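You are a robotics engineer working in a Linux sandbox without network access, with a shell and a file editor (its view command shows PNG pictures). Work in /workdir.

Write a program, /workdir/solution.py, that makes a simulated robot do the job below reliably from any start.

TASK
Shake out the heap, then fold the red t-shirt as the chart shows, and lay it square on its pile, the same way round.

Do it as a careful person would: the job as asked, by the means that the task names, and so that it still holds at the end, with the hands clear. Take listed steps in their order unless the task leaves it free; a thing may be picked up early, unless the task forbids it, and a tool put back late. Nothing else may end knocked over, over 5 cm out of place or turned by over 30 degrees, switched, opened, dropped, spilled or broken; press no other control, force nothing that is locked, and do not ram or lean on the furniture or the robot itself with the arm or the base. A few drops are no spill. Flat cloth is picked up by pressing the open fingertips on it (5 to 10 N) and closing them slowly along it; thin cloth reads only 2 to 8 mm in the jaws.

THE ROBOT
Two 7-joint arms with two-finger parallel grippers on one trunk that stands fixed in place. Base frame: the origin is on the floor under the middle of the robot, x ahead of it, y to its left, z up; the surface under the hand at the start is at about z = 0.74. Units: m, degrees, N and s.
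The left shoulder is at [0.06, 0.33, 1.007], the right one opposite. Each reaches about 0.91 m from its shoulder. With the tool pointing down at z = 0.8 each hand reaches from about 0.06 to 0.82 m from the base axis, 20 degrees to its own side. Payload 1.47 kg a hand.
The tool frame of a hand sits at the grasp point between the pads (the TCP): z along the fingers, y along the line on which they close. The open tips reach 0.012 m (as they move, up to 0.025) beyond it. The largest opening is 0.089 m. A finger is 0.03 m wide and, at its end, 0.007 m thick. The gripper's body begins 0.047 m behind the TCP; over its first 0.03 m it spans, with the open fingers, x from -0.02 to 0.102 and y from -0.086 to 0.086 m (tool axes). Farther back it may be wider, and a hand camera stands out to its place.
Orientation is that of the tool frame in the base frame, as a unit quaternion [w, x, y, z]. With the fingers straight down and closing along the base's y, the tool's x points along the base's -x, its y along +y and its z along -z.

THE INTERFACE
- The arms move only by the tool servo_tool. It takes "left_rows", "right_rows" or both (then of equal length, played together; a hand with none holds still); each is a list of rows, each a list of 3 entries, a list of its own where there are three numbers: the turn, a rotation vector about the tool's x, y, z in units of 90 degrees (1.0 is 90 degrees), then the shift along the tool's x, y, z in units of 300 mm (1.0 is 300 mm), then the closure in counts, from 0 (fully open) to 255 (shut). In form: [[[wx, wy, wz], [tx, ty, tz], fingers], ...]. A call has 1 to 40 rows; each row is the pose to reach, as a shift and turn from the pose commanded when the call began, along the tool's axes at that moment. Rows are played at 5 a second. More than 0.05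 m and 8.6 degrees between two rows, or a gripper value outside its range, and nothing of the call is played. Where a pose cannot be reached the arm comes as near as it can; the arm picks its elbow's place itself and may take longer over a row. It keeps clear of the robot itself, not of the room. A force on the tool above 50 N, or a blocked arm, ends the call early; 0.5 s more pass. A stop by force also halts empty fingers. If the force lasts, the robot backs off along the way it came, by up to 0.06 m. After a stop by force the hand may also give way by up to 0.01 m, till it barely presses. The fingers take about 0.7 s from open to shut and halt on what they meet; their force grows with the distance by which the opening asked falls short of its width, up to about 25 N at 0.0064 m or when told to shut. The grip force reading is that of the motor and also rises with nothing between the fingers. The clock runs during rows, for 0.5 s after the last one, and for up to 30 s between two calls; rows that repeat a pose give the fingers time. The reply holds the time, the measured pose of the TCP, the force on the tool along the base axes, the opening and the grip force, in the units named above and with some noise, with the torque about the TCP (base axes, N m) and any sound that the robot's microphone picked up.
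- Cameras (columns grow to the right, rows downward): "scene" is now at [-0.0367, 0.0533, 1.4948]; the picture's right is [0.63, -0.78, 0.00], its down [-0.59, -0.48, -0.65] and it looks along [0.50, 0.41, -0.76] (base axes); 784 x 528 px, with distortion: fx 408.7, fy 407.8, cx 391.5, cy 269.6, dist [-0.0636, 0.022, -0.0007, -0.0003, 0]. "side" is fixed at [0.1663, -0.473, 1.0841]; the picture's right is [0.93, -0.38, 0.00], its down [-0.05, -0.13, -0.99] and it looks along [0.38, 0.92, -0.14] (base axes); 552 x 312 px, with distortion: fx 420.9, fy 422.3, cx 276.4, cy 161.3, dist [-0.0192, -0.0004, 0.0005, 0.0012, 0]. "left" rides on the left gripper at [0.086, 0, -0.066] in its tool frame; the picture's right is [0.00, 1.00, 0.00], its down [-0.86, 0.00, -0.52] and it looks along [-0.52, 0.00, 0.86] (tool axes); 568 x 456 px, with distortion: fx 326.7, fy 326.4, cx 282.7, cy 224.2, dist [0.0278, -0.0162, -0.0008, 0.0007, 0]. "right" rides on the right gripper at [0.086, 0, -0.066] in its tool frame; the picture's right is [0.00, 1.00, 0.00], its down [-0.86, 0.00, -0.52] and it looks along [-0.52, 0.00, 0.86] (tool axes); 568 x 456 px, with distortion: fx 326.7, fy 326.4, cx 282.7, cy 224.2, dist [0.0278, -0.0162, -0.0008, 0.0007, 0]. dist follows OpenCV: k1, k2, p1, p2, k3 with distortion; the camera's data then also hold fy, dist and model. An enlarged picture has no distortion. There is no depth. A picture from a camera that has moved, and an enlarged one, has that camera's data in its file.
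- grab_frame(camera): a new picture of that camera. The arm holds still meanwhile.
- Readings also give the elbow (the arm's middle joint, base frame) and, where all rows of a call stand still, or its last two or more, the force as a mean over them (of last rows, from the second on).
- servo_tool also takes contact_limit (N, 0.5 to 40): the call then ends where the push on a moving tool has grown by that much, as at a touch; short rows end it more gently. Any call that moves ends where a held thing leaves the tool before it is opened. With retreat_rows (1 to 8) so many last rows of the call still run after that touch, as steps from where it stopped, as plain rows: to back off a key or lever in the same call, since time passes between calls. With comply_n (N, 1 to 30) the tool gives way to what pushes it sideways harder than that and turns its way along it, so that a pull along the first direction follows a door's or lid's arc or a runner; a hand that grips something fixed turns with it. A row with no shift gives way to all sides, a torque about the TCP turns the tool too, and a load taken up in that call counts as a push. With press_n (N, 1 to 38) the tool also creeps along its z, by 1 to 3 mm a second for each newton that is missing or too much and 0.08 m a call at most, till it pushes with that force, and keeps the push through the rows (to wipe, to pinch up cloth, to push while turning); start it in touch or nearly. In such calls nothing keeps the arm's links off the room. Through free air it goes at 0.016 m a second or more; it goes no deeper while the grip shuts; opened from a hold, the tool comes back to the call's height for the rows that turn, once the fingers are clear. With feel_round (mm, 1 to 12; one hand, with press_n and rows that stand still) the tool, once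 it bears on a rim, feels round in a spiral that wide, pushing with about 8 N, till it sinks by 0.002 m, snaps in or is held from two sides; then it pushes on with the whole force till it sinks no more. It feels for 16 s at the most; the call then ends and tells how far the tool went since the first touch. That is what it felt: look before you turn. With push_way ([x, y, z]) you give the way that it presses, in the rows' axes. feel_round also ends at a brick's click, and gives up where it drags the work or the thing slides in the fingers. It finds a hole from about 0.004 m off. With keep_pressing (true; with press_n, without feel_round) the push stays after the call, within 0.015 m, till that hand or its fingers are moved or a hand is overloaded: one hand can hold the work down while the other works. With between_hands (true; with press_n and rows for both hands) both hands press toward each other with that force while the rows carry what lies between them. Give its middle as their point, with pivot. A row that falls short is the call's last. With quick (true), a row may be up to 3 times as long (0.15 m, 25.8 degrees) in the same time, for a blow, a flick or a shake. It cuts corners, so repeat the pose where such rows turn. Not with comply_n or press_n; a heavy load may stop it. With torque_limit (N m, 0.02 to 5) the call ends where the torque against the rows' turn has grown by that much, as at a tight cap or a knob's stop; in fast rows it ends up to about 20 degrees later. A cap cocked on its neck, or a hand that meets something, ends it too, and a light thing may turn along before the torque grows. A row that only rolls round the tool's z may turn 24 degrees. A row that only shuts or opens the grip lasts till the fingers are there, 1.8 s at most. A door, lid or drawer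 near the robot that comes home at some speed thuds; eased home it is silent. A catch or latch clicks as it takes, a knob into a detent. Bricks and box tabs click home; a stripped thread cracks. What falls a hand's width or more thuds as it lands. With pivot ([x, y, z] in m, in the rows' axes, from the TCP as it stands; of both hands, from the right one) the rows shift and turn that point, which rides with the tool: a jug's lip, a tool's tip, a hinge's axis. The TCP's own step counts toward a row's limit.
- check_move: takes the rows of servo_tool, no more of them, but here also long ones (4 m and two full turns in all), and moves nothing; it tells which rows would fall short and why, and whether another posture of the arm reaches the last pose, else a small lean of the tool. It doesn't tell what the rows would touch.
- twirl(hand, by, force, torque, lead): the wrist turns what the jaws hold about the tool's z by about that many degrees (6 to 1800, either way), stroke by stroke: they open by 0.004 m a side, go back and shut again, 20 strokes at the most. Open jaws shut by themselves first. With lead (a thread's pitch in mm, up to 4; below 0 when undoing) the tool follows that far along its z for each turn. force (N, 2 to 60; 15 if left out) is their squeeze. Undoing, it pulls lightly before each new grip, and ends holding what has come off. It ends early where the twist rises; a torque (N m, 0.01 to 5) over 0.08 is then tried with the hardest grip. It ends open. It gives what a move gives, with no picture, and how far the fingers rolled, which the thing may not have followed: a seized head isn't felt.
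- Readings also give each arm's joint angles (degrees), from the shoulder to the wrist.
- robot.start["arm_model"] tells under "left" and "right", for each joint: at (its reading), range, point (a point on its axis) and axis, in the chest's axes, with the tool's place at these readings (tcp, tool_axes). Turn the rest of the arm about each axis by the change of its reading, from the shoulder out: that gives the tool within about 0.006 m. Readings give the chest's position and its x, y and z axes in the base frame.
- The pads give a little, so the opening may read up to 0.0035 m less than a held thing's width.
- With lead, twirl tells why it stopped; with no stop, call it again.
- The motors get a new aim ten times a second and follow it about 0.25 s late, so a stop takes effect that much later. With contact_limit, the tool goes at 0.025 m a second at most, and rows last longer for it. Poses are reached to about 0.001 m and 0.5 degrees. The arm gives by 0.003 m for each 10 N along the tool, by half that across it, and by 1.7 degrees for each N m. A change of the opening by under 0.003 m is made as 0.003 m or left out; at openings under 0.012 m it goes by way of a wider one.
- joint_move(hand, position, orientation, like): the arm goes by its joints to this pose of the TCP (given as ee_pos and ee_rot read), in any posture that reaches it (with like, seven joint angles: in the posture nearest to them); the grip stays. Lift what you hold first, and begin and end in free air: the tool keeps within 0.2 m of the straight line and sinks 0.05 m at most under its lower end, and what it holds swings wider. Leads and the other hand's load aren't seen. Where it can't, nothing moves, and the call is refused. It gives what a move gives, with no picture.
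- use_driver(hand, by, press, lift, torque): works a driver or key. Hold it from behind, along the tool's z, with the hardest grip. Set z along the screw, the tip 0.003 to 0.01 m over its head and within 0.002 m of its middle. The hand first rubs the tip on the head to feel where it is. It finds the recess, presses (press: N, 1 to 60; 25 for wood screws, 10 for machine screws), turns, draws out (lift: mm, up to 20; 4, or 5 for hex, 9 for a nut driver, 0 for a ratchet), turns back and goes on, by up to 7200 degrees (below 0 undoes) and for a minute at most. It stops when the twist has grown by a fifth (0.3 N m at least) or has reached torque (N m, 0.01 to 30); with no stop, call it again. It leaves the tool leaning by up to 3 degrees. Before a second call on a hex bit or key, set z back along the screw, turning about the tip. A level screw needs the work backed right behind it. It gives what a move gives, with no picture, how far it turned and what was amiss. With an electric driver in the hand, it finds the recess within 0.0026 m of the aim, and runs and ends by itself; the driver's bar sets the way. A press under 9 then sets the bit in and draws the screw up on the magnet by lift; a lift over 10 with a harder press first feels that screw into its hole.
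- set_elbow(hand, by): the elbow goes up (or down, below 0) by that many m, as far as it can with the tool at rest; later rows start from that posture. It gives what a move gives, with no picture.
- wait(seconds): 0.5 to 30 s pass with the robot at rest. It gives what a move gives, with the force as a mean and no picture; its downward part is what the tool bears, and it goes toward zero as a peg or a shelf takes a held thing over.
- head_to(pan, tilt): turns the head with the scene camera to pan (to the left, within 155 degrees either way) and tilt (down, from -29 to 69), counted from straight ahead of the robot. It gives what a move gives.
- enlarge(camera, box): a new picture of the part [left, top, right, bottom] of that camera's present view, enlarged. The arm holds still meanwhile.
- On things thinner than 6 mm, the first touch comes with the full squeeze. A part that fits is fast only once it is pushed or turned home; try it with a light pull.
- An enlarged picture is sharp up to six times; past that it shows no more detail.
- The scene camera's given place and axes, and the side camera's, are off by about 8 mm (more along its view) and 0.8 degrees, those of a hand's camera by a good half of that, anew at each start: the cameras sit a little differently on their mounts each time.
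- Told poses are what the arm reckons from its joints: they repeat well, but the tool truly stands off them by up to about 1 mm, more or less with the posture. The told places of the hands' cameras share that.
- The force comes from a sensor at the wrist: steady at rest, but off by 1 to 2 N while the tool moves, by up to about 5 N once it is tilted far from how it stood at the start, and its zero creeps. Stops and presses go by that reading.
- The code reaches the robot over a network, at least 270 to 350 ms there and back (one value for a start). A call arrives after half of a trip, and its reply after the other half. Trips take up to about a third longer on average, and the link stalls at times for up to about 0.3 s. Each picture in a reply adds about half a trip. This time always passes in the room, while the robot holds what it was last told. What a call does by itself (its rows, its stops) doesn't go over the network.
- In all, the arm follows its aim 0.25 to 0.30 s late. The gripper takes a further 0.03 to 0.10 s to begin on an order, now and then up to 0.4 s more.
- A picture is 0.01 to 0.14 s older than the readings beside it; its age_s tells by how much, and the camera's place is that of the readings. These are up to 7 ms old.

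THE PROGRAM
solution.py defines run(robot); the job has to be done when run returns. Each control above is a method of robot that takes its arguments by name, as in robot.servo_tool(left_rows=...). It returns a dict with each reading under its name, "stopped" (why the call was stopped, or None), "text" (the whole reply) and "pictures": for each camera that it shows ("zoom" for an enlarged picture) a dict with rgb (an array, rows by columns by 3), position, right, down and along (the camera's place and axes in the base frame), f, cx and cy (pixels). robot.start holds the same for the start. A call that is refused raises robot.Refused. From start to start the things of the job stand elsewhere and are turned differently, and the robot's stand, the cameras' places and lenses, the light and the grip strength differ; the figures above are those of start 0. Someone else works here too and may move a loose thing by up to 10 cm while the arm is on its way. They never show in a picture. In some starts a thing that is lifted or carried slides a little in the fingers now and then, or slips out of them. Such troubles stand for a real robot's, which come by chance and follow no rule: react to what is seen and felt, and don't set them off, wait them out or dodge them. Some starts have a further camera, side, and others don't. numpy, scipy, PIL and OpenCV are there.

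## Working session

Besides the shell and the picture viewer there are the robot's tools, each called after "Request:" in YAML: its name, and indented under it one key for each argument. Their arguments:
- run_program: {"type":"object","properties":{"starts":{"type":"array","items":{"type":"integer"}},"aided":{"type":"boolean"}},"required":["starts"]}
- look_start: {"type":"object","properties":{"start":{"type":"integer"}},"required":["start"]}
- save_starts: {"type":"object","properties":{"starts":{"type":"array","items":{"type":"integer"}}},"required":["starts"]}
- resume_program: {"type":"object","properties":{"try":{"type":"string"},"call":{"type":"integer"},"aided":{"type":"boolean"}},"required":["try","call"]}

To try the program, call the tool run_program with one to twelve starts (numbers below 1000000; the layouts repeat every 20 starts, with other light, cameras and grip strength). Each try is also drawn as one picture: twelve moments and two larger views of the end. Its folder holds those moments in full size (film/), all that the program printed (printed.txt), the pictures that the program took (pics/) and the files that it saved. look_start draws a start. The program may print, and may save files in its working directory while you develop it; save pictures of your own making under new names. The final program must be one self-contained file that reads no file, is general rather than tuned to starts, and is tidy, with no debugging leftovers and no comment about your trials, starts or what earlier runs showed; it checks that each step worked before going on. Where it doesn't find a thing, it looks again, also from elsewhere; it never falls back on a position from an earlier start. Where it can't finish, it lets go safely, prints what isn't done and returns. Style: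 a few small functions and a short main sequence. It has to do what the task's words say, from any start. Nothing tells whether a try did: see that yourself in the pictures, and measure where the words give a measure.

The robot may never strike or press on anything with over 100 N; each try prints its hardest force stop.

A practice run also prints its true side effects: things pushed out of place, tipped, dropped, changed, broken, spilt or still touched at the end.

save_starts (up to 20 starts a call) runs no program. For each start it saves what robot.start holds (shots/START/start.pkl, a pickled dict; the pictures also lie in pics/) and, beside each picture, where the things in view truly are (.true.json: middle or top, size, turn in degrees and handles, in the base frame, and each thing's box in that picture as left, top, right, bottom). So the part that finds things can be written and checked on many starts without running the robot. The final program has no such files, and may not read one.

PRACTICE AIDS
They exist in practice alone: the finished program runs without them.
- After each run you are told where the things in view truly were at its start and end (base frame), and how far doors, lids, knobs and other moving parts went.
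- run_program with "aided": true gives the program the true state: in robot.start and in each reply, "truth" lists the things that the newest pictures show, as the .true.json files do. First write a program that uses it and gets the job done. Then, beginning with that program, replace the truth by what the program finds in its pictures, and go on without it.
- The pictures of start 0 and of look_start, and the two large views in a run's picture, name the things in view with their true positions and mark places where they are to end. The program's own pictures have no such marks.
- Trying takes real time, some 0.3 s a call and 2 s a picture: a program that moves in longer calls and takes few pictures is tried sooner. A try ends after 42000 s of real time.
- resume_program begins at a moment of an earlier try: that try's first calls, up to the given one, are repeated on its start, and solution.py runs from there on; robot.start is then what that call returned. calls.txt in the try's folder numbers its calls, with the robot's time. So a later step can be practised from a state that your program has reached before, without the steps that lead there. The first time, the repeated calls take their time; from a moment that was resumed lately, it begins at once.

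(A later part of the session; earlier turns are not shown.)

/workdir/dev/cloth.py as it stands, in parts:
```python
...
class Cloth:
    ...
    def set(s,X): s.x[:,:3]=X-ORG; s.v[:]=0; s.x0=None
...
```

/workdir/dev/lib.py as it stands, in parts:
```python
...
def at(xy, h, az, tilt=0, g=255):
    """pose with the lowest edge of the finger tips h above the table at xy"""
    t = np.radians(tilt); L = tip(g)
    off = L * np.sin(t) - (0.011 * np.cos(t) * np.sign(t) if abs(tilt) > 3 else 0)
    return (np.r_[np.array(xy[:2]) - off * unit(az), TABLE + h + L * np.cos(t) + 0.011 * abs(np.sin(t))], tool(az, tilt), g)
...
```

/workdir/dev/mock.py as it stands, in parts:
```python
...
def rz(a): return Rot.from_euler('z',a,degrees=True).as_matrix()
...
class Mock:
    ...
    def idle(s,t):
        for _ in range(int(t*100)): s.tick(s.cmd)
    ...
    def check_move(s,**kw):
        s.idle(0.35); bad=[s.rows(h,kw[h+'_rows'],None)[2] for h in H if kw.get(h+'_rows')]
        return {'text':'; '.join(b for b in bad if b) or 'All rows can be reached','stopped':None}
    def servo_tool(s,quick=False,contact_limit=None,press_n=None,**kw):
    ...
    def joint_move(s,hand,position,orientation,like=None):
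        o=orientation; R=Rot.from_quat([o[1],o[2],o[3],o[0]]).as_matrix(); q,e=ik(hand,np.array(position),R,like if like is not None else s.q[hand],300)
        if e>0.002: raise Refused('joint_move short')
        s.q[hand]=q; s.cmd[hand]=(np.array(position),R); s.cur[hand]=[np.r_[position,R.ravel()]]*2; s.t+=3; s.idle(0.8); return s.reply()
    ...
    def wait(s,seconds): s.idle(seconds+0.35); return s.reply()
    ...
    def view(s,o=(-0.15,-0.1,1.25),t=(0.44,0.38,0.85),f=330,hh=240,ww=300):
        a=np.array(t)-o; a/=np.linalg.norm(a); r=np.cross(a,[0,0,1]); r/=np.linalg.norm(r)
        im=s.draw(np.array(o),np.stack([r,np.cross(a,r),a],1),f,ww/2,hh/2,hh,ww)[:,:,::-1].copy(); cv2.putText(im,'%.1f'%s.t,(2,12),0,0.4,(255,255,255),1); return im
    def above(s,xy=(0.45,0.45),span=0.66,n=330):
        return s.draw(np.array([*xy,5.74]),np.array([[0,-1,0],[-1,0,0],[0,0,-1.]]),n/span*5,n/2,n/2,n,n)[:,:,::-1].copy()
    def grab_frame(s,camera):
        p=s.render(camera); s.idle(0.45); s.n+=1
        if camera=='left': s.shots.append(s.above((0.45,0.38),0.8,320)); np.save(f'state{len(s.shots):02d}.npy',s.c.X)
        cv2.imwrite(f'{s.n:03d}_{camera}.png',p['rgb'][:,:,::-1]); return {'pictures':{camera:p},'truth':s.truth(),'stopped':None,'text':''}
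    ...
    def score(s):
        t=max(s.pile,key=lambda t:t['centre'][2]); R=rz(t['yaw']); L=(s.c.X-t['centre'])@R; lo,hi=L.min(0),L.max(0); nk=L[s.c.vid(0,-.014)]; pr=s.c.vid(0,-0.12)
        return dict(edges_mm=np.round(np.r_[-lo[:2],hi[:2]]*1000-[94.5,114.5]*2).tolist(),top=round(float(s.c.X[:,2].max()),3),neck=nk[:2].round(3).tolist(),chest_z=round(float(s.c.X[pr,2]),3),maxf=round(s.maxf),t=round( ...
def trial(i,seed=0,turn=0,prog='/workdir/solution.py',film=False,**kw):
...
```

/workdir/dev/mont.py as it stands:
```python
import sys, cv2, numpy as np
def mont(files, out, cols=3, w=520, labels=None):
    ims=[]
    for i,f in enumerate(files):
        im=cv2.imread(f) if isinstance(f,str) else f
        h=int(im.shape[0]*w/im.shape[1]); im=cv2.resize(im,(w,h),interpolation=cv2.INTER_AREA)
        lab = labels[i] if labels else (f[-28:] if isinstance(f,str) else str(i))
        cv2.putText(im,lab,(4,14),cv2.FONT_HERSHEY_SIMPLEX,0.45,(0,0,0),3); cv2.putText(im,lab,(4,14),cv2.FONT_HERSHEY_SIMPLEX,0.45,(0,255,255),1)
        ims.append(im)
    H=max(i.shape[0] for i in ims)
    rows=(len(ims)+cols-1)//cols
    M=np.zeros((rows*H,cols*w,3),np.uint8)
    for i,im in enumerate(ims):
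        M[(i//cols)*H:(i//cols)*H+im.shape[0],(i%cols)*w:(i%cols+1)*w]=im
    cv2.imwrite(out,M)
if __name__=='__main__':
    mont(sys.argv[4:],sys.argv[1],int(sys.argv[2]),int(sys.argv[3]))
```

View /workdir/dev/m1.png

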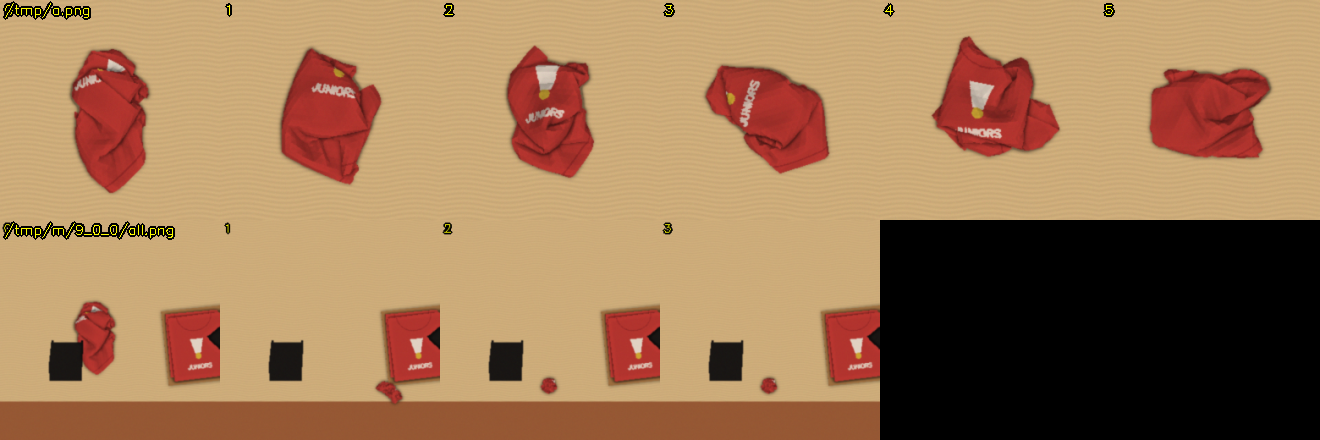

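```bash
cd /workdir; mkdir -p dev/p; cat > dev/p/a_motion.py <<'E'
"""Shake out a heaped t-shirt, fold it as the chart shows and lay it on its pile."""
from collections import namedtuple

import cv2
import numpy as np
from scipy import ndimage, optimize
from scipy.spatial.transform import Rotation, Slerp

HANDS = ('left', 'right')
SHOULDER = {'left': np.array([0.06, 0.33, 1.007]), 'right': np.array([0.06, -0.33, 1.007])}
TABLE = 0.74
WRIST, WRIST_REACH = 0.26, 0.69
GRIP_COUNTS = [255, 210, 170, 130, 80, 0]
GRIP_GAP = [0.0, 0.0155, 0.0296, 0.0435, 0.061, 0.089]
GRIP_TIP = [0.0245, 0.0253, 0.0249, 0.0237, 0.0208, 0.0122]

Pose = namedtuple('Pose', 'tip rot gap')


class Setback(Exception):
    """A step did not go as planned."""


def unit(angle):
    return np.array([np.cos(np.radians(angle)), np.sin(np.radians(angle))])


def bearing(vector):
    return float(np.degrees(np.arctan2(vector[1], vector[0])))


def wrap(angle, period=360):
    return (angle + period / 2) % period - period / 2


def norm(vector):
    return np.linalg.norm(vector, axis=-1)


def leaning(toward, angle):
    """The turn that swings downward fingers by angle toward that bearing."""
    return Rotation.from_rotvec(np.r_[unit(toward - 90), 0] * angle, degrees=True)


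def radial(hand, xy):
    return bearing(xy[:2] - SHOULDER[hand][:2])


def lean_needed(hand, tip, rot=Rotation.from_euler('x', 180, degrees=True)):
    """How far the fingers must lean away from the shoulder for the wrist to reach."""
    for lean in range(0, 76, 2):
        wrist = tip - (leaning(radial(hand, tip), lean) * rot).apply([0, 0, WRIST])
        if norm(wrist - SHOULDER[hand]) < WRIST_REACH:
            return lean
    return 90


def pose(hand, xy, height, heading, gap=0.0, toward=0.0, lean=0.0):
    """Fingertips at height over the table, the camera's side at heading, leaning as asked and as reach needs."""
    tip = np.r_[xy, TABLE + height]
    rot = leaning(toward, lean) * Rotation.from_euler('ZX', [heading, 180], degrees=True)
    rot = leaning(radial(hand, tip), min(lean_needed(hand, tip, rot), 70)) * rot
    across, along = np.abs(rot.as_matrix()[2, :2])
    return Pose(tip + [0, 0, 0.011 * across + (gap / 2 + 0.007) * along], rot, gap)


def tcp(p):
    return p.tip - p.rot.apply([0, 0, np.interp(p.gap, GRIP_GAP, GRIP_TIP)])


def shifted(p, by, gap=None):
    return Pose(p.tip + by, p.rot, p.gap if gap is None else gap)


class Arms:
    """Plays paths given in the base frame and keeps track of the commanded poses."""

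    def __init__(self, robot):
        self.robot, self.state = robot, robot.start
        self.at = {hand: Pose(None, None, GRIP_GAP[-1]) for hand in HANDS}
        self.resync(HANDS)

    def measured(self, hand):
        rot, gap = Rotation.from_quat(np.roll(self.state[hand + '_ee_rot'], -1)), self.at[hand].gap
        return Pose(self.state[hand + '_ee_pos'] + rot.apply([0, 0, np.interp(gap, GRIP_GAP, GRIP_TIP)]), rot, gap)

    def resync(self, hands):
        self.at.update({hand: self.measured(hand) for hand in hands})

    def force(self, hand):
        return np.array(self.state[hand + '_ft_force'])

    def holds(self, hand):
        return self.state[hand + '_opening'] > 0.001

    def jump(self, hand, goal, like):
        self.state = self.robot.joint_move(hand=hand, position=tcp(goal).tolist(),
                                           orientation=np.roll(goal.rot.as_quat(), 1).tolist(), like=like)
        self.resync([hand])

    def steps(self, legs, speed):
        """Cuts legs ({hand: Pose}, optionally with 'speed' or 'rows') into rows of 0.2 s."""
        now = {hand: self.at[hand] for hand in HANDS if any(hand in leg for leg in legs)}
        path = []
        for leg in legs:
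            goal = {hand: leg.get(hand, now[hand]) for hand in now}
            length = max(max(norm(tcp(goal[h]) - tcp(now[h])), 0.34 * (goal[h].rot * now[h].rot.inv()).magnitude())
                         for h in now)
            count = max(leg.get('rows', 1), int(np.ceil(5 * length / leg.get('speed', speed))))
            turns = {h: Slerp([0, 1], Rotation.concatenate([now[h].rot, goal[h].rot])) for h in now}
            path += [{h: Pose(now[h].tip * (1 - t) + goal[h].tip * t, turns[h](t), now[h].gap * (1 - t) + goal[h].gap * t)
                      for h in now} for t in np.arange(1, count + 1) / count]
            now = goal
        return path

    def move(self, *legs, speed=0.22, **options):
        path = self.steps(legs, speed)
        for first in range(0, len(path), 40):
            self.play(path[first:first + 40], options)

    def play(self, path, options):
        call = dict(options)
        for hand in path[0]:
            poses = [self.at[hand]] + [step[hand] for step in path]
            back = poses[0].rot.inv()
            call[hand + '_rows'] = [[((back * p.rot).as_rotvec(degrees=True) / 90).tolist(),
                                     (back.apply(tcp(p) - tcp(poses[0])) / 0.3).tolist(),
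                                     round(float(np.interp(p.gap, GRIP_GAP, GRIP_COUNTS)))] for p in poses[1:]]
            if any(norm(tcp(a) - tcp(b)) > 0.0495 or (a.rot * b.rot.inv()).magnitude() > 0.148 for a, b in zip(poses, poses[1:])):
                call['quick'] = True
        self.state = self.robot.servo_tool(**call)
        self.at.update(path[-1])
        astray = max(norm(self.measured(hand).tip - self.at[hand].tip) for hand in path[0]) > 0.025
        note(self, path, call, astray)  # DEV
        if self.state['stopped'] or astray or 'press_n' in options:
            self.resync(path[0])
            if not options:
                raise Setback(self.state['stopped'] or 'a move fell short')
E
cat > dev/p/z_dev.py <<'E'

import time as _time
LOG = open('log.txt', 'w'); T0 = _time.time()
np.set_printoptions(precision=3, suppress=True, linewidth=220)
def log(*a): print(*a, file=LOG); LOG.flush()
TRUTH = {}
def truth_of(r):
    t = next((t for t in r.get('truth', []) if t['name'] == 'red t-shirt'), None)
    if t: TRUTH.update(t); log('      truth', t['own_corners'], 'neck', t['neck'], 'open', t['lies_open'], 'top', t['top_z'], {k: v for k, v in t.items() if k not in ('own_corners', 'neck', 'lies_open', 'top_z', 'name', 'centre', 'corners', 'box')})
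def note(arms, path, call, astray):
    s = arms.state
    log(f"  t{s['time']} r{_time.time()-T0:.0f} n{len(path)}", {k: v for k, v in call.items() if 'rows' not in k} or '', *[f"|{h[0]} {arms.measured(h).tip} e{norm(arms.measured(h).tip-arms.at[h].tip)*1000:.0f} F{s[h+'_ft_force']} o{s[h+'_opening']} q{[round(q) for q in s[h+'_joint angles']]}" for h in path[0]])
    if s['stopped']: log('    STOP', s['stopped'][:160])
    elif astray: log('    ASTRAY', s['text'][:700].replace('\n', ' / '))
LAYOUT = [[0.3899,0.455],[0.4393,0.4784],[0.3562,0.533],[0.3687,0.524],[0.3942,0.5019],[0.3609,0.5366],[0.4407,0.4849],[0.3447,0.5318],[0.437,0.4698],[0.3772,0.4017],[0.3888,0.5323],[0.366,0.525],[0.3856,0.5089],[0.3537,0.5339],[0.4116,0.4905],[0.349,0.4554],[0.4111,0.44],[0.3214,0.4474],[0.3551,0.3989],[0.3615,0.4357]]
def layout(robot): return int(np.argmin(np.linalg.norm(np.array(LAYOUT) - robot.start['left_ee_pos'][:2], axis=1)))
E
cat > /tmp/f1.py <<'E'
import sys,os; sys.path.insert(0,'/workdir/dev')
import mock; from mock import Mock, rz; from mont import mont
os.makedirs('/tmp/m',exist_ok=True); os.chdir('/tmp/m')
exec(open('/workdir/dev/p/a_motion.py').read()+open('/workdir/dev/p/z_dev.py').read())
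def flat(m,o,ang):
    c=m.c; X=c.P*[-1,1,-c.h*0.55]+[0,0,0.003]; m.c.set(X@rz(ang-90).T+[*o,0.74])
def head(hand,xy,close):
    r=radial(hand,xy); return r+wrap(close+90-r,180)
def pinch(a,xy,close,gap,h=0.002):
    hd=head('left',xy,close); p=pose('left',xy,h,hd,gap)
    a.move({'left':shifted(p,[0,0,0.06]),'speed':0.5},{'left':shifted(p,[0,0,0.01])},{'left':p,'rows':2},{'left':shifted(p,[0,0,0.001],0),'rows':3},{'rows':1}); return hd
def carry(a,p0,p1,hd,hend,arc,lean,top=None):
    d=norm(p1-p0)/2; back=bearing(p0-p1); top=top or arc*d
    a.move(*[{'left':pose('left',p0+(p1-p0)*(1-np.cos(t))/2,0.003+hend*t/np.pi+top*np.sin(t),hd,0,back,lean*t/np.pi)} for t in np.linspace(0,np.pi,7)[1:]],{'rows':1},speed=0.2)
    p=a.at['left']; z=p.rot.apply([0,0,1])
    a.move({'left':shifted(p,[0,0,0.003],0.025),'rows':2},{'left':shifted(p,-0.04*z+[0,0,0.01],0.025)},{'left':shifted(p,-0.04*z+[0,0,0.1],0.025)})
def go(bend,style,ims,film=False):
    m=Mock(0,0,state=np.zeros((1959,3)),bend=bend); o=np.array([0.65,0.5]); flat(m,o,0); a=Arms(m); m.filming=film
    a.jump('right',pose('right',np.array([0.45,-0.1]),0.3,30,0.089),[40,0,0,100,0,60,0]); a.jump('left',pose('left',np.array([0.4,0.5]),0.3,0,0.089),[-25,-20,0,90,0,80,0])
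    W=lambda u,v:o+[v,u]
    def snap():
        k=m.cur['left']; m.cur['left']=[k[0]+np.r_[0,3,0,[0]*9]]*2; im=m.above((0.45,0.5),0.56,260); m.cur['left']=k
        cv2.putText(im,'%.0f'%(1000*(m.c.X[:,2].max()-0.74)),(2,255),0,0.5,(0,0,0),1); ims.append(im)
    for k in (1,-1):
        for u,v,cl in ((0.188,-0.137,90+k*32),(0.134,-0.405,90)):
            hd=pinch(a,W(k*u,v),cl+style,0.03); carry(a,W(k*u,v),W(k*(0.177-u+0.004),v),hd,0.012,0.7,35); snap()
    hd=pinch(a,W(0,-0.407),0,0.03); carry(a,W(0,-0.407),W(0,-0.03),hd,0.02,0.4,35); snap()
    X=m.c.X; xe=X[np.abs(X[:,1]-0.5)<0.02,0].min(); p0=np.array([xe+0.016,0.5]); hd=pinch(a,p0,0,0.05)
    t=max(m.pile,key=lambda t:t['centre'][2]); c=np.array(t['centre'][:2]); ax=t['yaw']+90; d=unit(ax); hd2=hd+wrap(ax+180)+(-360 if hd+wrap(ax+180)>150 else 360 if hd+wrap(ax+180)<-200 else 0)
    a.move({'left':pose('left',p0+[0.05,0],0.09,hd)},{'left':pose('left',p0+[0.15,0],0.2,hd)},{'left':pose('left',p0+[0.15,-0.05],0.3,hd)},{'left':pose('left',p0+[0.12,-0.2],0.3,(hd+hd2)/2)},{'left':pose('left',c+0.14*d,0.29,hd2)},{'rows':3})
    a.move({'left':pose('left',c+0.13*d,0.25,hd2)},{'left':pose('left',c+0.02*d,0.16,hd2,0,ax,20)},{'left':pose('left',c-0.06*d,0.085,hd2,0,ax,35)},{'left':pose('left',c-0.1*d,0.056,hd2,0,ax,40)},speed=0.15)
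    p=a.at['left']; z=p.rot.apply([0,0,1]); a.move({'left':shifted(p,[0,0,0.006],0.04),'rows':2},{'left':shifted(p,-0.05*z,0.04)},{'left':shifted(p,[-0.05,0.1,0.2],0.04)}); m.idle(0.5)
    m.cur['right'][1][1]=-3; m.cur['left'][1][1]=3; ims.append(m.above(c,0.4,260)); ims.append(m.view((*(c+[-0.1,0.45]),0.86),(*c,0.79),420,260,260)); print(bend,style,m.score())
    if film: mont(m.film,'/workdir/dev/m2.png',10,160,['']*len(m.film))
ims=[]
for arg in sys.argv[2:]: b,s=arg.split(','); go(float(b),int(s),ims)
mont(ims,sys.argv[1],7,220,['']*len(ims))
E
(time python3 /tmp/f1.py /tmp/a.png 0.008,0 0.012,0) 2>&1 | grep -v "^$\|user\|sys" & python3 /tmp/f1.py /tmp/b.png 0.008,90 0.012,90; wait; python3 dev/mont.py dev/m1.png 1 1540 /tmp/a.png /tmp/b.png
```

```text
  MOCK 20.4 left hand would fall short: row 6 by 0.013 at [0.245 0.533 0.781] q [-92. -36.  72. 181. -22.  -3.  93.]
  MOCK 22.7 left hand would fall short: row 1 by 0.014 at [0.245 0.533 0.783] q [-91. -36.  70. 181. -23.  -2.  93.]
  MOCK 33.7 left hand would fall short: row 4 by 0.006 at [0.245 0.366 0.827] q [-14. -54.   6. 181.   6.  52.  75.]
  MOCK 37.0 left hand would fall short: row 1 by 0.021 at [0.245 0.374 0.786] q [-15. -38.  -5. 181.   4.  37.  68.]
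  MOCK 48.4 left hand would fall short: row 7 by 0.004 at [0.646 0.497 0.926] q [-11.  64.  -5.  23.  -4. 114.  76.]
  MOCK joint jump left 50.7 [-11.  64.  -5.  23.  -4. 114.  76.] [-13.  30.  -3.  86.  -5.  78.  77.]
0.008 90 {'edges_mm': [-21.0, 10.0, 29.0, -46.0], 'top': 0.843, 'neck': [0.001, 0.049], 'chest_z': 0.821, 'maxf': 6, 't': 69, 'busy': 53}
  MOCK 20.4 left hand would fall short: row 6 by 0.013 at [0.245 0.533 0.781] q [-92. -36.  72. 181. -22.  -3.  93.]
  MOCK 22.7 left hand would fall short: row 1 by 0.014 at [0.245 0.533 0.783] q [-91. -36.  70. 181. -23.  -2.  93.]
  MOCK 33.7 left hand would fall short: row 4 by 0.006 at [0.245 0.366 0.827] q [-14. -54.   6. 181.   6.  52.  75.]
  MOCK 37.0 left hand would fall short: row 1 by 0.021 at [0.245 0.374 0.786] q [-15. -38.  -5. 181.   4.  37.  68.]
  MOCK 48.4 left hand would fall short: row 7 by 0.004 at [0.646 0.497 0.926] q [-11.  64.  -5.  23.  -4. 114.  76.]
  MOCK joint jump left 50.7 [-11.  64.  -5.  23.  -4. 114.  76.] [-13.  31.  -3.  85.  -5.  79.  77.]
0.012 90 {'edges_mm': [21.0, 18.0, -19.0, -55.0], 'top': 0.84, 'neck': [0.012, 0.041], 'chest_z': 0.825, 'maxf': 8, 't': 69, 'busy': 52}
  MOCK 19.6 left hand would fall short: row 6 by 0.012 at [0.245 0.533 0.779] q [-94. -36.  74. 181. -22.  -4.   3.]
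  MOCK 21.9 left hand would fall short: row 1 by 0.013 at [0.245 0.533 0.781] q [-93. -36.  72. 181. -23.  -3.   3.]
  MOCK 32.9 left hand would fall short: row 4 by 0.006 at [0.245 0.366 0.827] q [-14. -54.   6. 181.   6.  52. -15.]
  MOCK 36.2 left hand would fall short: row 1 by 0.021 at [0.245 0.374 0.785] q [-15. -38.  -5. 181.   4.  37. -22.]
  MOCK 48.2 left hand would fall short: row 7 by 0.004 at [0.646 0.497 0.926] q [-11.  64.  -5.  23.  -4. 114.  76.]
  MOCK joint jump left 50.5 [-11.  64.  -5.  23.  -4. 114.  76.] [-13.  29.  -3.  88.  -5.  78.  77.]
0.008 0 {'edges_mm': [-16.0, 15.0, -8.0, 7.0], 'top': 0.845, 'neck': [0.022, 0.106], 'chest_z': 0.825, 'maxf': 2, 't': 68, 'busy': 53}
  MOCK 19.6 left hand would fall short: row 6 by 0.012 at [0.245 0.533 0.779] q [-94. -36.  74. 181. -22.  -4.   3.]
  MOCK 21.9 left hand would fall short: row 1 by 0.013 at [0.245 0.533 0.781] q [-93. -36.  72. 181. -23.  -3.   3.]
  MOCK 32.9 left hand would fall short: row 4 by 0.006 at [0.245 0.366 0.827] q [-14. -54.   6. 181.   6.  52. -15.]
  MOCK 36.2 left hand would fall short: row 1 by 0.021 at [0.245 0.374 0.785] q [-15. -38.  -5. 181.   4.  37. -22.]
  MOCK 48.2 left hand would fall short: row 7 by 0.004 at [0.646 0.497 0.926] q [-11.  64.  -5.  23.  -4. 114.  76.]
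  MOCK joint jump left 50.5 [-11.  64.  -5.  23.  -4. 114.  76.] [-13.  31.  -3.  86.  -5.  78.  77.]
0.012 0 {'edges_mm': [16.0, 15.0, 22.0, -42.0], 'top': 0.851, 'neck': [0.0, 0.062], 'chest_z': 0.805, 'maxf': 2, 't': 68, 'busy': 52}
real	1m40.357s
```

View /workdir/dev/m1.png

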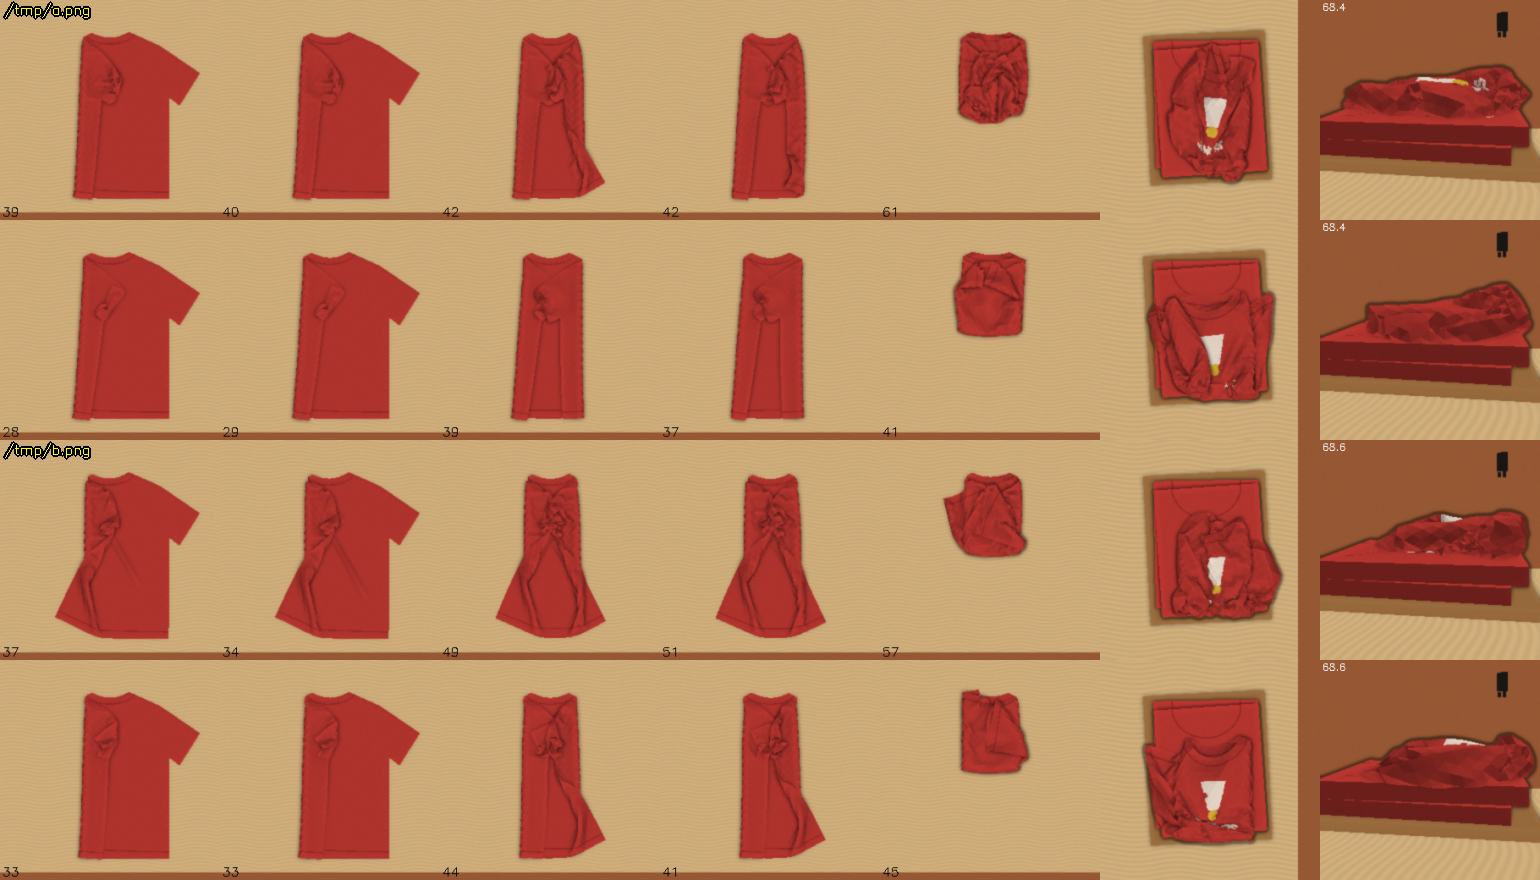

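```bash
cd /workdir; python3 - <<'E'
s=open('dev/p/a_motion.py').read()
a=s.index("def lean_needed"); b=s.index("def tcp(")
s=s[:a]+'''def lean_needed(hand, tip, rot=DOWN):
    """How far the fingers must lean away from the shoulder (or toward it, below 0) for the wrist to reach."""
    leans = np.array(sorted(range(-30, 76), key=abs))
    wrists = tip - leaning(radial(hand, tip), leans[:, None]).apply(rot.apply([0, 0, WRIST]))
    reach = norm(wrists - SHOULDER[hand])
    return leans[np.argmin(np.abs(reach - np.clip(reach, *WRIST_REACH)))]


def pose(hand, xy, height, heading, gap=0.0, toward=0.0, lean=0.0):
    """Fingertips at height over the table, the camera's side at heading, leaning as asked and as reach needs."""
    tip = np.r_[xy, TABLE + height]
    rot = leaning(toward, lean) * Rotation.from_euler('z', heading, degrees=True) * DOWN
    rot = leaning(radial(hand, tip), lean_needed(hand, tip, rot)) * rot
    across, along = np.abs(rot.as_matrix()[2, :2])
    return Pose(tip + [0, 0, 0.011 * across + (gap / 2 + 0.007) * along], rot, gap)


'''+s[b:]
s=s.replace("WRIST, WRIST_REACH = 0.26, 0.69","DOWN = Rotation.from_euler('x', 180, degrees=True)\nWRIST, WRIST_REACH = 0.26, (0.24, 0.69)")
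open('dev/p/a_motion.py','w').write(s)
E
cat > /tmp/common.py <<'E'
import sys,os; sys.path.insert(0,'/workdir/dev')
import mock; from mock import Mock, rz; from mont import mont
os.makedirs('/tmp/m',exist_ok=True); os.chdir('/tmp/m')
exec(open('/workdir/dev/p/a_motion.py').read()+open('/workdir/dev/p/z_dev.py').read())
def setup(bend,o,ang,X=None,i=0,**kw):
    m=Mock(i,0,state=np.zeros((1959,3)),bend=bend,**kw); c=m.c
    if X is None: X=c.P*[-1,1,-c.h*0.55]+[0,0,0.003]
    c.set(X@rz(ang-90).T+[*o,0.74]); a=Arms(m)
    a.jump('right',pose('right',np.array([0.45,0.1]),0.3,50,0.089),[40,0,0,100,0,60,0]); a.jump('left',pose('left',np.array([0.4,0.5]),0.3,20,0.089),[-25,-20,0,90,0,80,0]); return m,a
def snap(m,xy=(0.45,0.45),span=0.62):
    k=dict(m.cur)
    for h in HANDS: m.cur[h]=[k[h][0]+np.r_[0,3,0,[0]*9]]*2
    im=m.above(xy,span,260); m.cur=k; cv2.putText(im,'%.0f'%(1000*(m.c.X[:,2].max()-0.74)),(2,255),0,0.5,(0,0,0),1); return im
def head(hand,xy,close):
    r=radial(hand,xy); return r if abs(lean_needed(hand,np.r_[xy,TABLE]))>4 else r+wrap(close+90-r,180)
def pinch(a,spots,gap=0.03,h=0.002):
    hd={k:head(k,xy,cl) for k,(xy,cl) in spots.items()}; P={k:pose(k,spots[k][0],h,hd[k],gap) for k in spots}; L=lambda z,g=None,**kw:{**{k:shifted(p,[0,0,z],g) for k,p in P.items()},**kw}
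    a.move(L(0.08,speed=0.5),L(0.015),L(0,rows=2),L(0.001,0,rows=3),{'rows':1}); return hd
def release(a,hands,gap=0.03):
    P={k:a.at[k] for k in hands}; L=lambda b,z,**kw:{**{k:shifted(p,p.rot.apply([0,0,-b])+[0,0,z],gap) for k,p in P.items()},**kw}
    a.move(L(0,0.003,rows=2),L(0.04,0.01),L(0.04,0.1))
E
cat > /tmp/f2.py <<'E'
exec(open('/tmp/common.py').read())
def go(bend,kind,var,seed,ims):
    rng=np.random.default_rng(seed); al=-18; o=np.array([0.24,0.5]); m,a=setup(bend,o,al+180); d=unit(al); n=unit(al+90)
    W=lambda u,v:o-v*d+u*n
    u,v=(0.13,-0.407) if kind=='H' else (0.115,-0.05); j=lambda:rng.normal(0,0.004,2)
    pts={'left':W(u,v)+j(),'right':W(-u,v)+j()}; sep=norm(pts['left']-pts['right'])
    hd=pinch(a,{k:(p,al) for k,p in pts.items()})
    two=lambda c,h,tw=0,ln=0,**kw:{**{k:pose(k,c+s*n*sep/2,h,hd[k],0,tw,ln) for k,s in(('left',1),('right',-1))},**kw}
    c=np.array([0.42,0.38]); a.move(two((W(0,v)+c)/2,0.2),two(c,0.52),speed=0.3)
    a.move(*[two(c+rng.normal(0,0.005,2),0.52),two(c+0.05*d,0.42)]*3,two(c,0.5),{'rows':3},speed=0.6); ims.append(m.view((0.0,0.0,1.25),(0.42,0.38,1.03),300,260,260)); ims.append(m.view((0.1,1.0,1.25),(0.42,0.38,1.03),330,260,260))
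    S=lambda s:o+s*d
    if kind=='H':
        if var==0: a.move(two(S(0),0.45),{'rows':2},two(S(0.0),0.42),two(S(0.2),0.2),two(S(0.36),0.05),two(S(0.41),0.008),speed=0.25)
        if var==1: a.move(two(S(0.3),0.47,speed=0.4),two(S(0.04),0.43,speed=0.6),two(S(0.04),0.36,rows=1,speed=0.6),two(S(0.2),0.2,speed=0.4),two(S(0.36),0.05),two(S(0.41),0.008),speed=0.25)
        if var==2: a.move(two(S(0.35),0.45,speed=0.45),two(S(0.06),0.42,speed=0.74),two(S(0.1),0.3,speed=0.74),two(S(0.2),0.16,speed=0.74),two(S(0.36),0.04,speed=0.4),two(S(0.41),0.008),speed=0.25)
    else:
        a.move(two(S(0.43),0.42),{'rows':1},two(S(0.42),0.39),two(S(0.22),0.18),two(S(0.09),0.045),two(S(0.05),0.008),speed=0.25)
    release(a,HANDS); m.idle(0.3); ims.append(snap(m))
ims=[]
for arg in sys.argv[2:]:
    b,k,v=arg.split(',')
    for sd in range(3): go(float(b),k,int(v),sd,ims)
mont(ims,sys.argv[1],9,170,['']*len(ims))
E
python3 /tmp/f2.py /tmp/a.png 0.011,H,0 0.011,H,1 0.015,H,0 | cut -c1-120 | head -20 & python3 /tmp/f2.py /tmp/b.png 0.011,H,2 0.011,S,0 0.015,S,0 | cut -c1-120| head -20; wait; python3 dev/mont.py dev/m1.png 1 1530 /tmp/a.png /tmp/b.png
```

```text
(no output)
```

View /workdir/dev/m1.png

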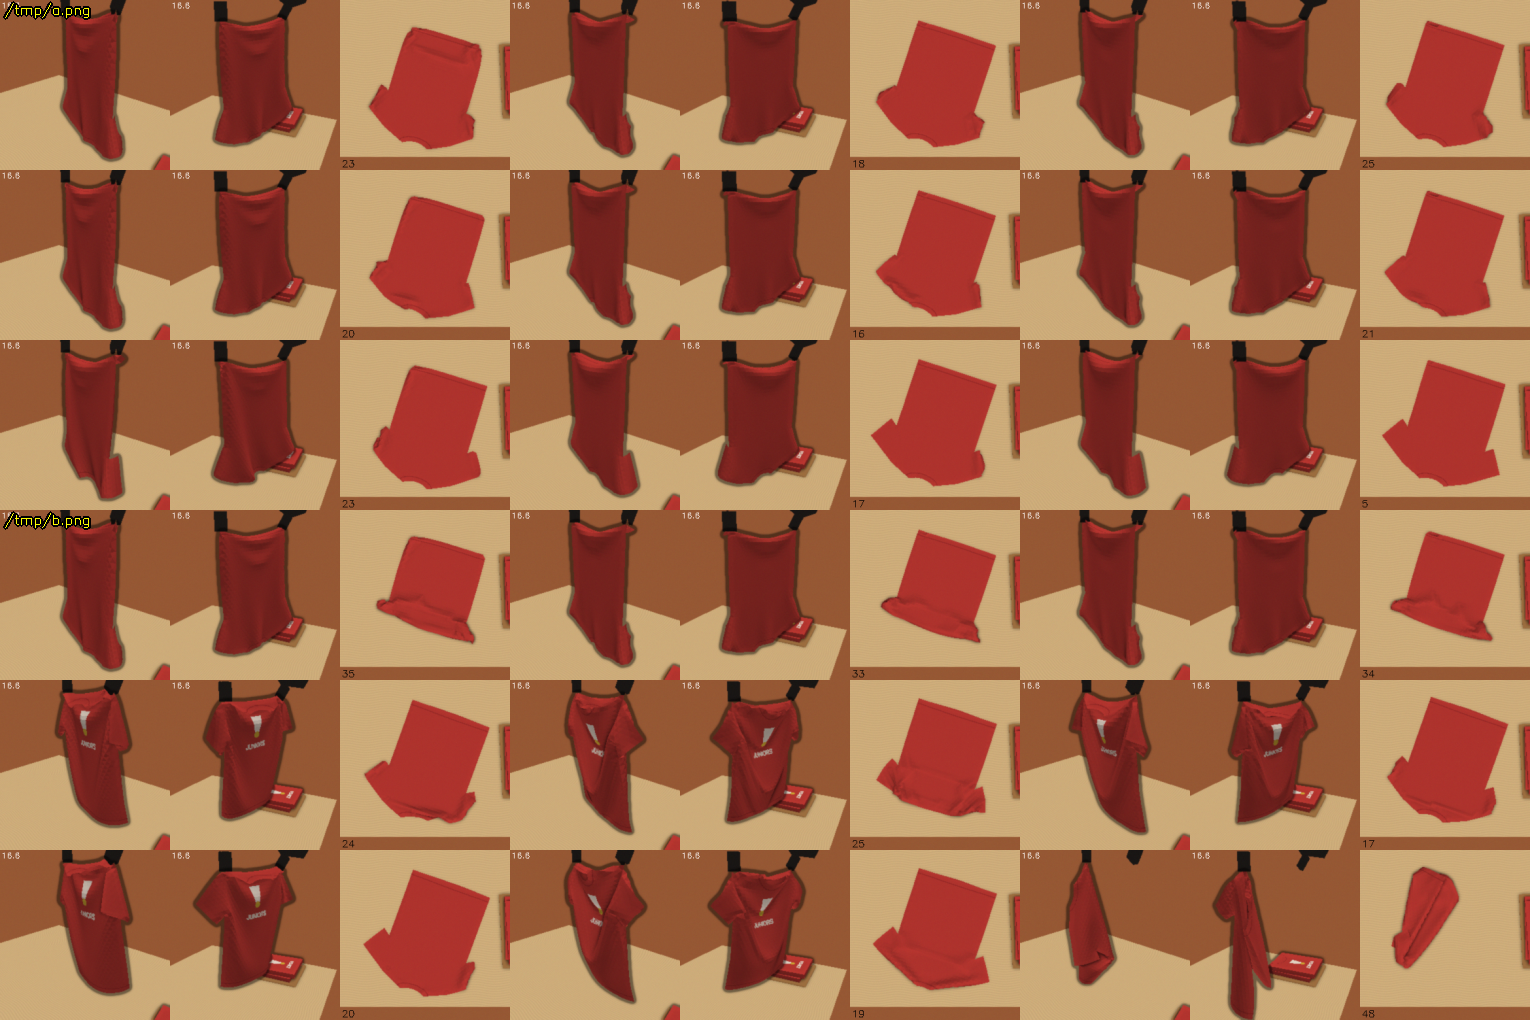

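```bash
cd /workdir; cat > /tmp/e5.py <<'E'
def check(a, name, *legs):
    call = {}
    for hand in legs[0]:
        p0 = a.at[hand]; back = p0.rot.inv(); path = a.steps(legs, 5.0)
        call[hand + '_rows'] = [[((back * s[hand].rot).as_rotvec(degrees=True) / 90).tolist(), (back.apply(tcp(s[hand]) - tcp(p0)) / 0.3).tolist(), round(float(np.interp(s[hand].gap, GRIP_GAP, GRIP_COUNTS)))] for s in path]
    try: t = a.robot.check_move(**call)['text']
    except a.robot.Refused as e: t = 'REFUSED ' + str(e)
    log(name, len(path), '::', t[:600].replace('\n', ' / '))
def run(robot):
    a = Arms(robot); A = np.array
    a.jump('right', pose('right', A([0.45, 0.1]), 0.3, 50, 0.089), [40, 0, 0, 100, 0, 60, 0]); a.jump('left', pose('left', A([0.4, 0.5]), 0.3, 20, 0.089), [-25, -20, 0, 90, 0, 80, 0])
    def two(c, psi, sep, h, hl, hr, gap=0, tw=0, ln=0): return {'left': pose('left', A(c) + unit(psi) * sep / 2, h, hl, gap, tw, ln), 'right': pose('right', A(c) - unit(psi) * sep / 2, h, hr, gap, tw, ln)}
    o = A([0.24, 0.5]); d = unit(-18); S = lambda s: o + s * d
    for s in (0, 0.04, 0.08):
        check(a, f'lay away {s}', two([0.42, 0.38], 72, 0.26, 0.5, 72, 72), two(S(0.3), 72, 0.26, 0.47, 72, 72), two(S(s), 72, 0.26, 0.43, 72, 72), two(S(s), 72, 0.26, 0.36, 72, 72), two(S(0.2), 72, 0.26, 0.2, 72, 72), two(S(0.41), 72, 0.26, 0.008, 72, 72))
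    for x, y, psi in ((0.43, 0.46, 0), (0.46, 0.42, 0), (0.43, 0.44, 12)):
        check(a, f'cross {x} {y} {psi}', two([0.42, 0.38], 72, 0.26, 0.5, 72, 72), two([0.43, 0.42], 36, 0.26, 0.45, 36, 36), two([x, y], psi, 0.26, 0.42, psi, psi), two([x, y], psi, 0.26, 0.2, psi, psi), two([x, 0.36], psi, 0.26, 0.07, psi, psi), two([x, 0.29], psi, 0.26, 0.008, psi, psi))
    for x, psi in ((0.43, 180), (0.46, 180), (0.43, 192)):
        for hl in (0, ):
            hr = 50
            check(a, f'regrasp {x} {psi}', two([x, 0.29], 130, 0.3, 0.2, hl, hr, .03), two([x, 0.29], psi, 0.26, 0.1, hl, hr, .03), two([x, 0.29], psi, 0.26, 0.002, hl, hr, .03), two([x, 0.33], psi - 20, 0.26, 0.25, hl - 20, hr - 20), two([x, 0.36], 120, 0.26, 0.45, hl - 60, hr - 60), two([0.42, 0.38], 72, 0.26, 0.5, hl - 108, hr - 108))
    for sep in (0.15, 0.13, 0.11):
        for hr in (50, 72):
            check(a, f'hem {sep} {hr}', two(S(0.41), 72, sep, 0.1, 72, hr, .03), two(S(0.41), 72, sep, 0.003, 72, hr, .03), two(S(0.22), 72, sep, 0.12, 72, hr), two(S(0.03), 72, sep, 0.02, 72, hr, 0, -18, 30), two(S(0.03), 72, sep, 0.02, 72, hr, .04), two(S(0.2), 72, sep, 0.003, 72, hr, .05))
        check(a, f'pile {sep}', two(S(0.2), 72, sep, 0.3, 72, 72), two([0.6, 0.07], 90, sep, 0.28, 90, 90), two([0.58, 0.07], 90, sep, 0.06, 90, 90, .04, 180, 30), two([0.4, 0.07], 90, sep, 0.2, 90, 90), two([0.25, 0.04], 90, sep, 0.06, 90, 90, .04, 0, 35), two([0.35, 0.04], 115, sep, 0.06, 115, 115, .04, 25, 35))
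    c = [0.42, 0.3]
    a.move(two(c, 72, 0.2, 0.3, 72, 72)); a.move(two(c, 72, 0.14, 0.3, 72, 72, 0.03)); robot.grab_frame(camera='side'); robot.grab_frame(camera='scene'); robot.grab_frame(camera='left'); robot.grab_frame(camera='right')
    for name, legs in (('close1', [dict(two(c, 72, 0.14, 0.3, 72, 72, 0))]), ('open1', [two(c, 72, 0.14, 0.3, 72, 72, 0.03)]), ('close3', [dict(two(c, 72, 0.14, 0.3, 72, 72, 0), rows=3)]), ('open', [two(c, 72, 0.14, 0.3, 72, 72, 0.03)]), ('close3m', [dict(two(c, 72, 0.14, 0.303, 72, 72, 0), rows=3)])):
        log(name); a.move(*legs)
    try: a.move({'left': Pose(A([0.9, 0.7, 1.1]), a.at['left'].rot, 0)}, {'left': a.at['left']})
    except Setback: pass
    a.state = robot.wait(seconds=1); log(a.state['left_ee_pos']); a.resync(HANDS); a.move({'left': shifted(a.at['left'], [0, 0, 0.02])}); log(a.state['text'][:1500])
E
cat dev/p/a_motion.py dev/p/z_dev.py /tmp/e5.py > solution.py; cat > /tmp/r.py <<'E'
import sys; sys.path.insert(0,'/workdir/dev')
import mock
mock.trial(0,100,0)
E
python3 /tmp/r.py 2>&1 | tail -5 | cut -c1-200; cut -c1-200 /tmp/m/0_100_0/log.txt | grep -v "All rows" | head -20
```

```text
  MOCK 25.3 left hand would fall short: row 7 by 0.023 at [0.688 0.546 1.098] q [-19.  50.   0.  23.  -0. 105.  53.]
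trial 0 100 0 {'edges_mm': [384.0, -32.0, -339.0, 27.0], 'top': 0.791, 'neck': [-0.373, 0.106], 'chest_z': 0.767, 'maxf': 0, 't': 34, 'busy': 4} real 5
  t16.2 r4 n8  |l [0.451 0.395 1.04 ] e0 F[0.8, -0.1, -0.1] o0.0 q[-22, -16, 11, 118, 3, 79, 60] |r [0.389 0.205 1.04 ] e0 F[-0.5, 0.1, 0.1] o0.0 q[56, 34, 4, 54, -2, 91, -13]
  t17.2 r4 n1  |l [0.442 0.367 1.04 ] e0 F[0.4, -0.3, 0.3] o0.0299 q[-20, -19, 12, 120, 4, 79, 63] |r [0.398 0.233 1.042] e0 F[-0.3, -0.3, -0.0] o0.0299 q[57, 34, 3, 55, -2, 84, -12]
close1
  t20.1 r4 n1  |l [0.442 0.367 1.04 ] e0 F[0.7, 0.1, 0.4] o0.0 q[-19, -19, 11, 120, 4, 79, 63] |r [0.398 0.233 1.041] e0 F[-0.2, 0.3, 0.2] o0.0 q[58, 34, 3, 56, -2, 84, -12]
open1
  t21.2 r4 n1  |l [0.442 0.367 1.04 ] e0 F[-0.7, -0.8, 0.3] o0.0299 q[-18, -19, 11, 120, 4, 79, 63] |r [0.398 0.233 1.042] e0 F[0.3, -0.0, 0.0] o0.0299 q[58, 34, 2, 55, -2, 84, -12]
close3
  t22.6 r4 n3  |l [0.442 0.367 1.04 ] e0 F[0.1, -0.1, -0.0] o0.0 q[-17, -19, 10, 120, 3, 79, 64] |r [0.398 0.233 1.041] e0 F[-0.6, -0.2, -0.3] o0.0 q[58, 34, 2, 56, -1, 84, -12]
open
  t23.7 r4 n1  |l [0.442 0.367 1.04 ] e0 F[0.3, -0.4, 0.6] o0.0299 q[-17, -19, 10, 120, 3, 79, 64] |r [0.398 0.233 1.042] e0 F[-0.5, 0.0, 0.7] o0.0299 q[58, 34, 2, 55, -1, 84, -12]
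close3m
  t25.1 r4 n3  |l [0.442 0.367 1.043] e0 F[-0.2, 1.0, -0.3] o0.0 q[-15, -19, 8, 119, 3, 79, 64] |r [0.398 0.233 1.045] e0 F[0.1, -0.4, -0.4] o0.0 q[58, 32, 1, 58, -1, 82, -13]
  t31.2 r5 n26  |l [0.442 0.367 1.043] e1 F[-0.3, 0.6, -0.4] o0.0 q[-10, -19, 4, 119, 1, 79, 65]
[0.4416, 0.3666, 1.0675]
  t33.6 r5 n1  |l [0.442 0.367 1.063] e0 F[-0.2, -0.8, -0.3] o0.0 q[-10, -18, 4, 116, 1, 83, 65]
```

Request:
run_program:
  starts: [0]
  aided: true

```text
start 0: the program ran to its end; ended at 32 s after 34 calls; force stops 0; side effects: none; picture: runs/006_start0/film.png
truly, at the start (base frame, m): red t-shirt middle [0.443, 0.434, 0.772], its own corners (two of the hem, then the upper outer ends) [[0.364, 0.43, 0.741], [0.436, 0.439, 0.741], [0.492, 0.336, 0.741], [0.388, 0.511, 0.741]], the middle of its top edge [0.527, 0.412, 0.745], 20% lying open; folded red t-shirt middle [0.465, 0.06, 0.779], turned -86.0 degrees; folded red t-shirt middle [0.477, 0.066, 0.758], turned -89.0 degrees; shirt board middle [0.47, 0.065, 0.746], turned -87.0 degrees
truly, at the end (base frame, m): red t-shirt middle [0.443, 0.434, 0.772], its own corners (two of the hem, then the upper outer ends) [[0.364, 0.43, 0.741], [0.436, 0.439, 0.741], [0.492, 0.336, 0.741], [0.388, 0.511, 0.741]], the middle of its top edge [0.527, 0.412, 0.745], 20% lying open; folded red t-shirt middle [0.465, 0.06, 0.779], turned -86.0 degrees; folded red t-shirt middle [0.477, 0.066, 0.758], turned -89.0 degrees; shirt board middle [0.47, 0.065, 0.746], turned -87.0 degrees; folding chart middle [0.886, 0.388, 0.873], turned -80.0 degrees
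```

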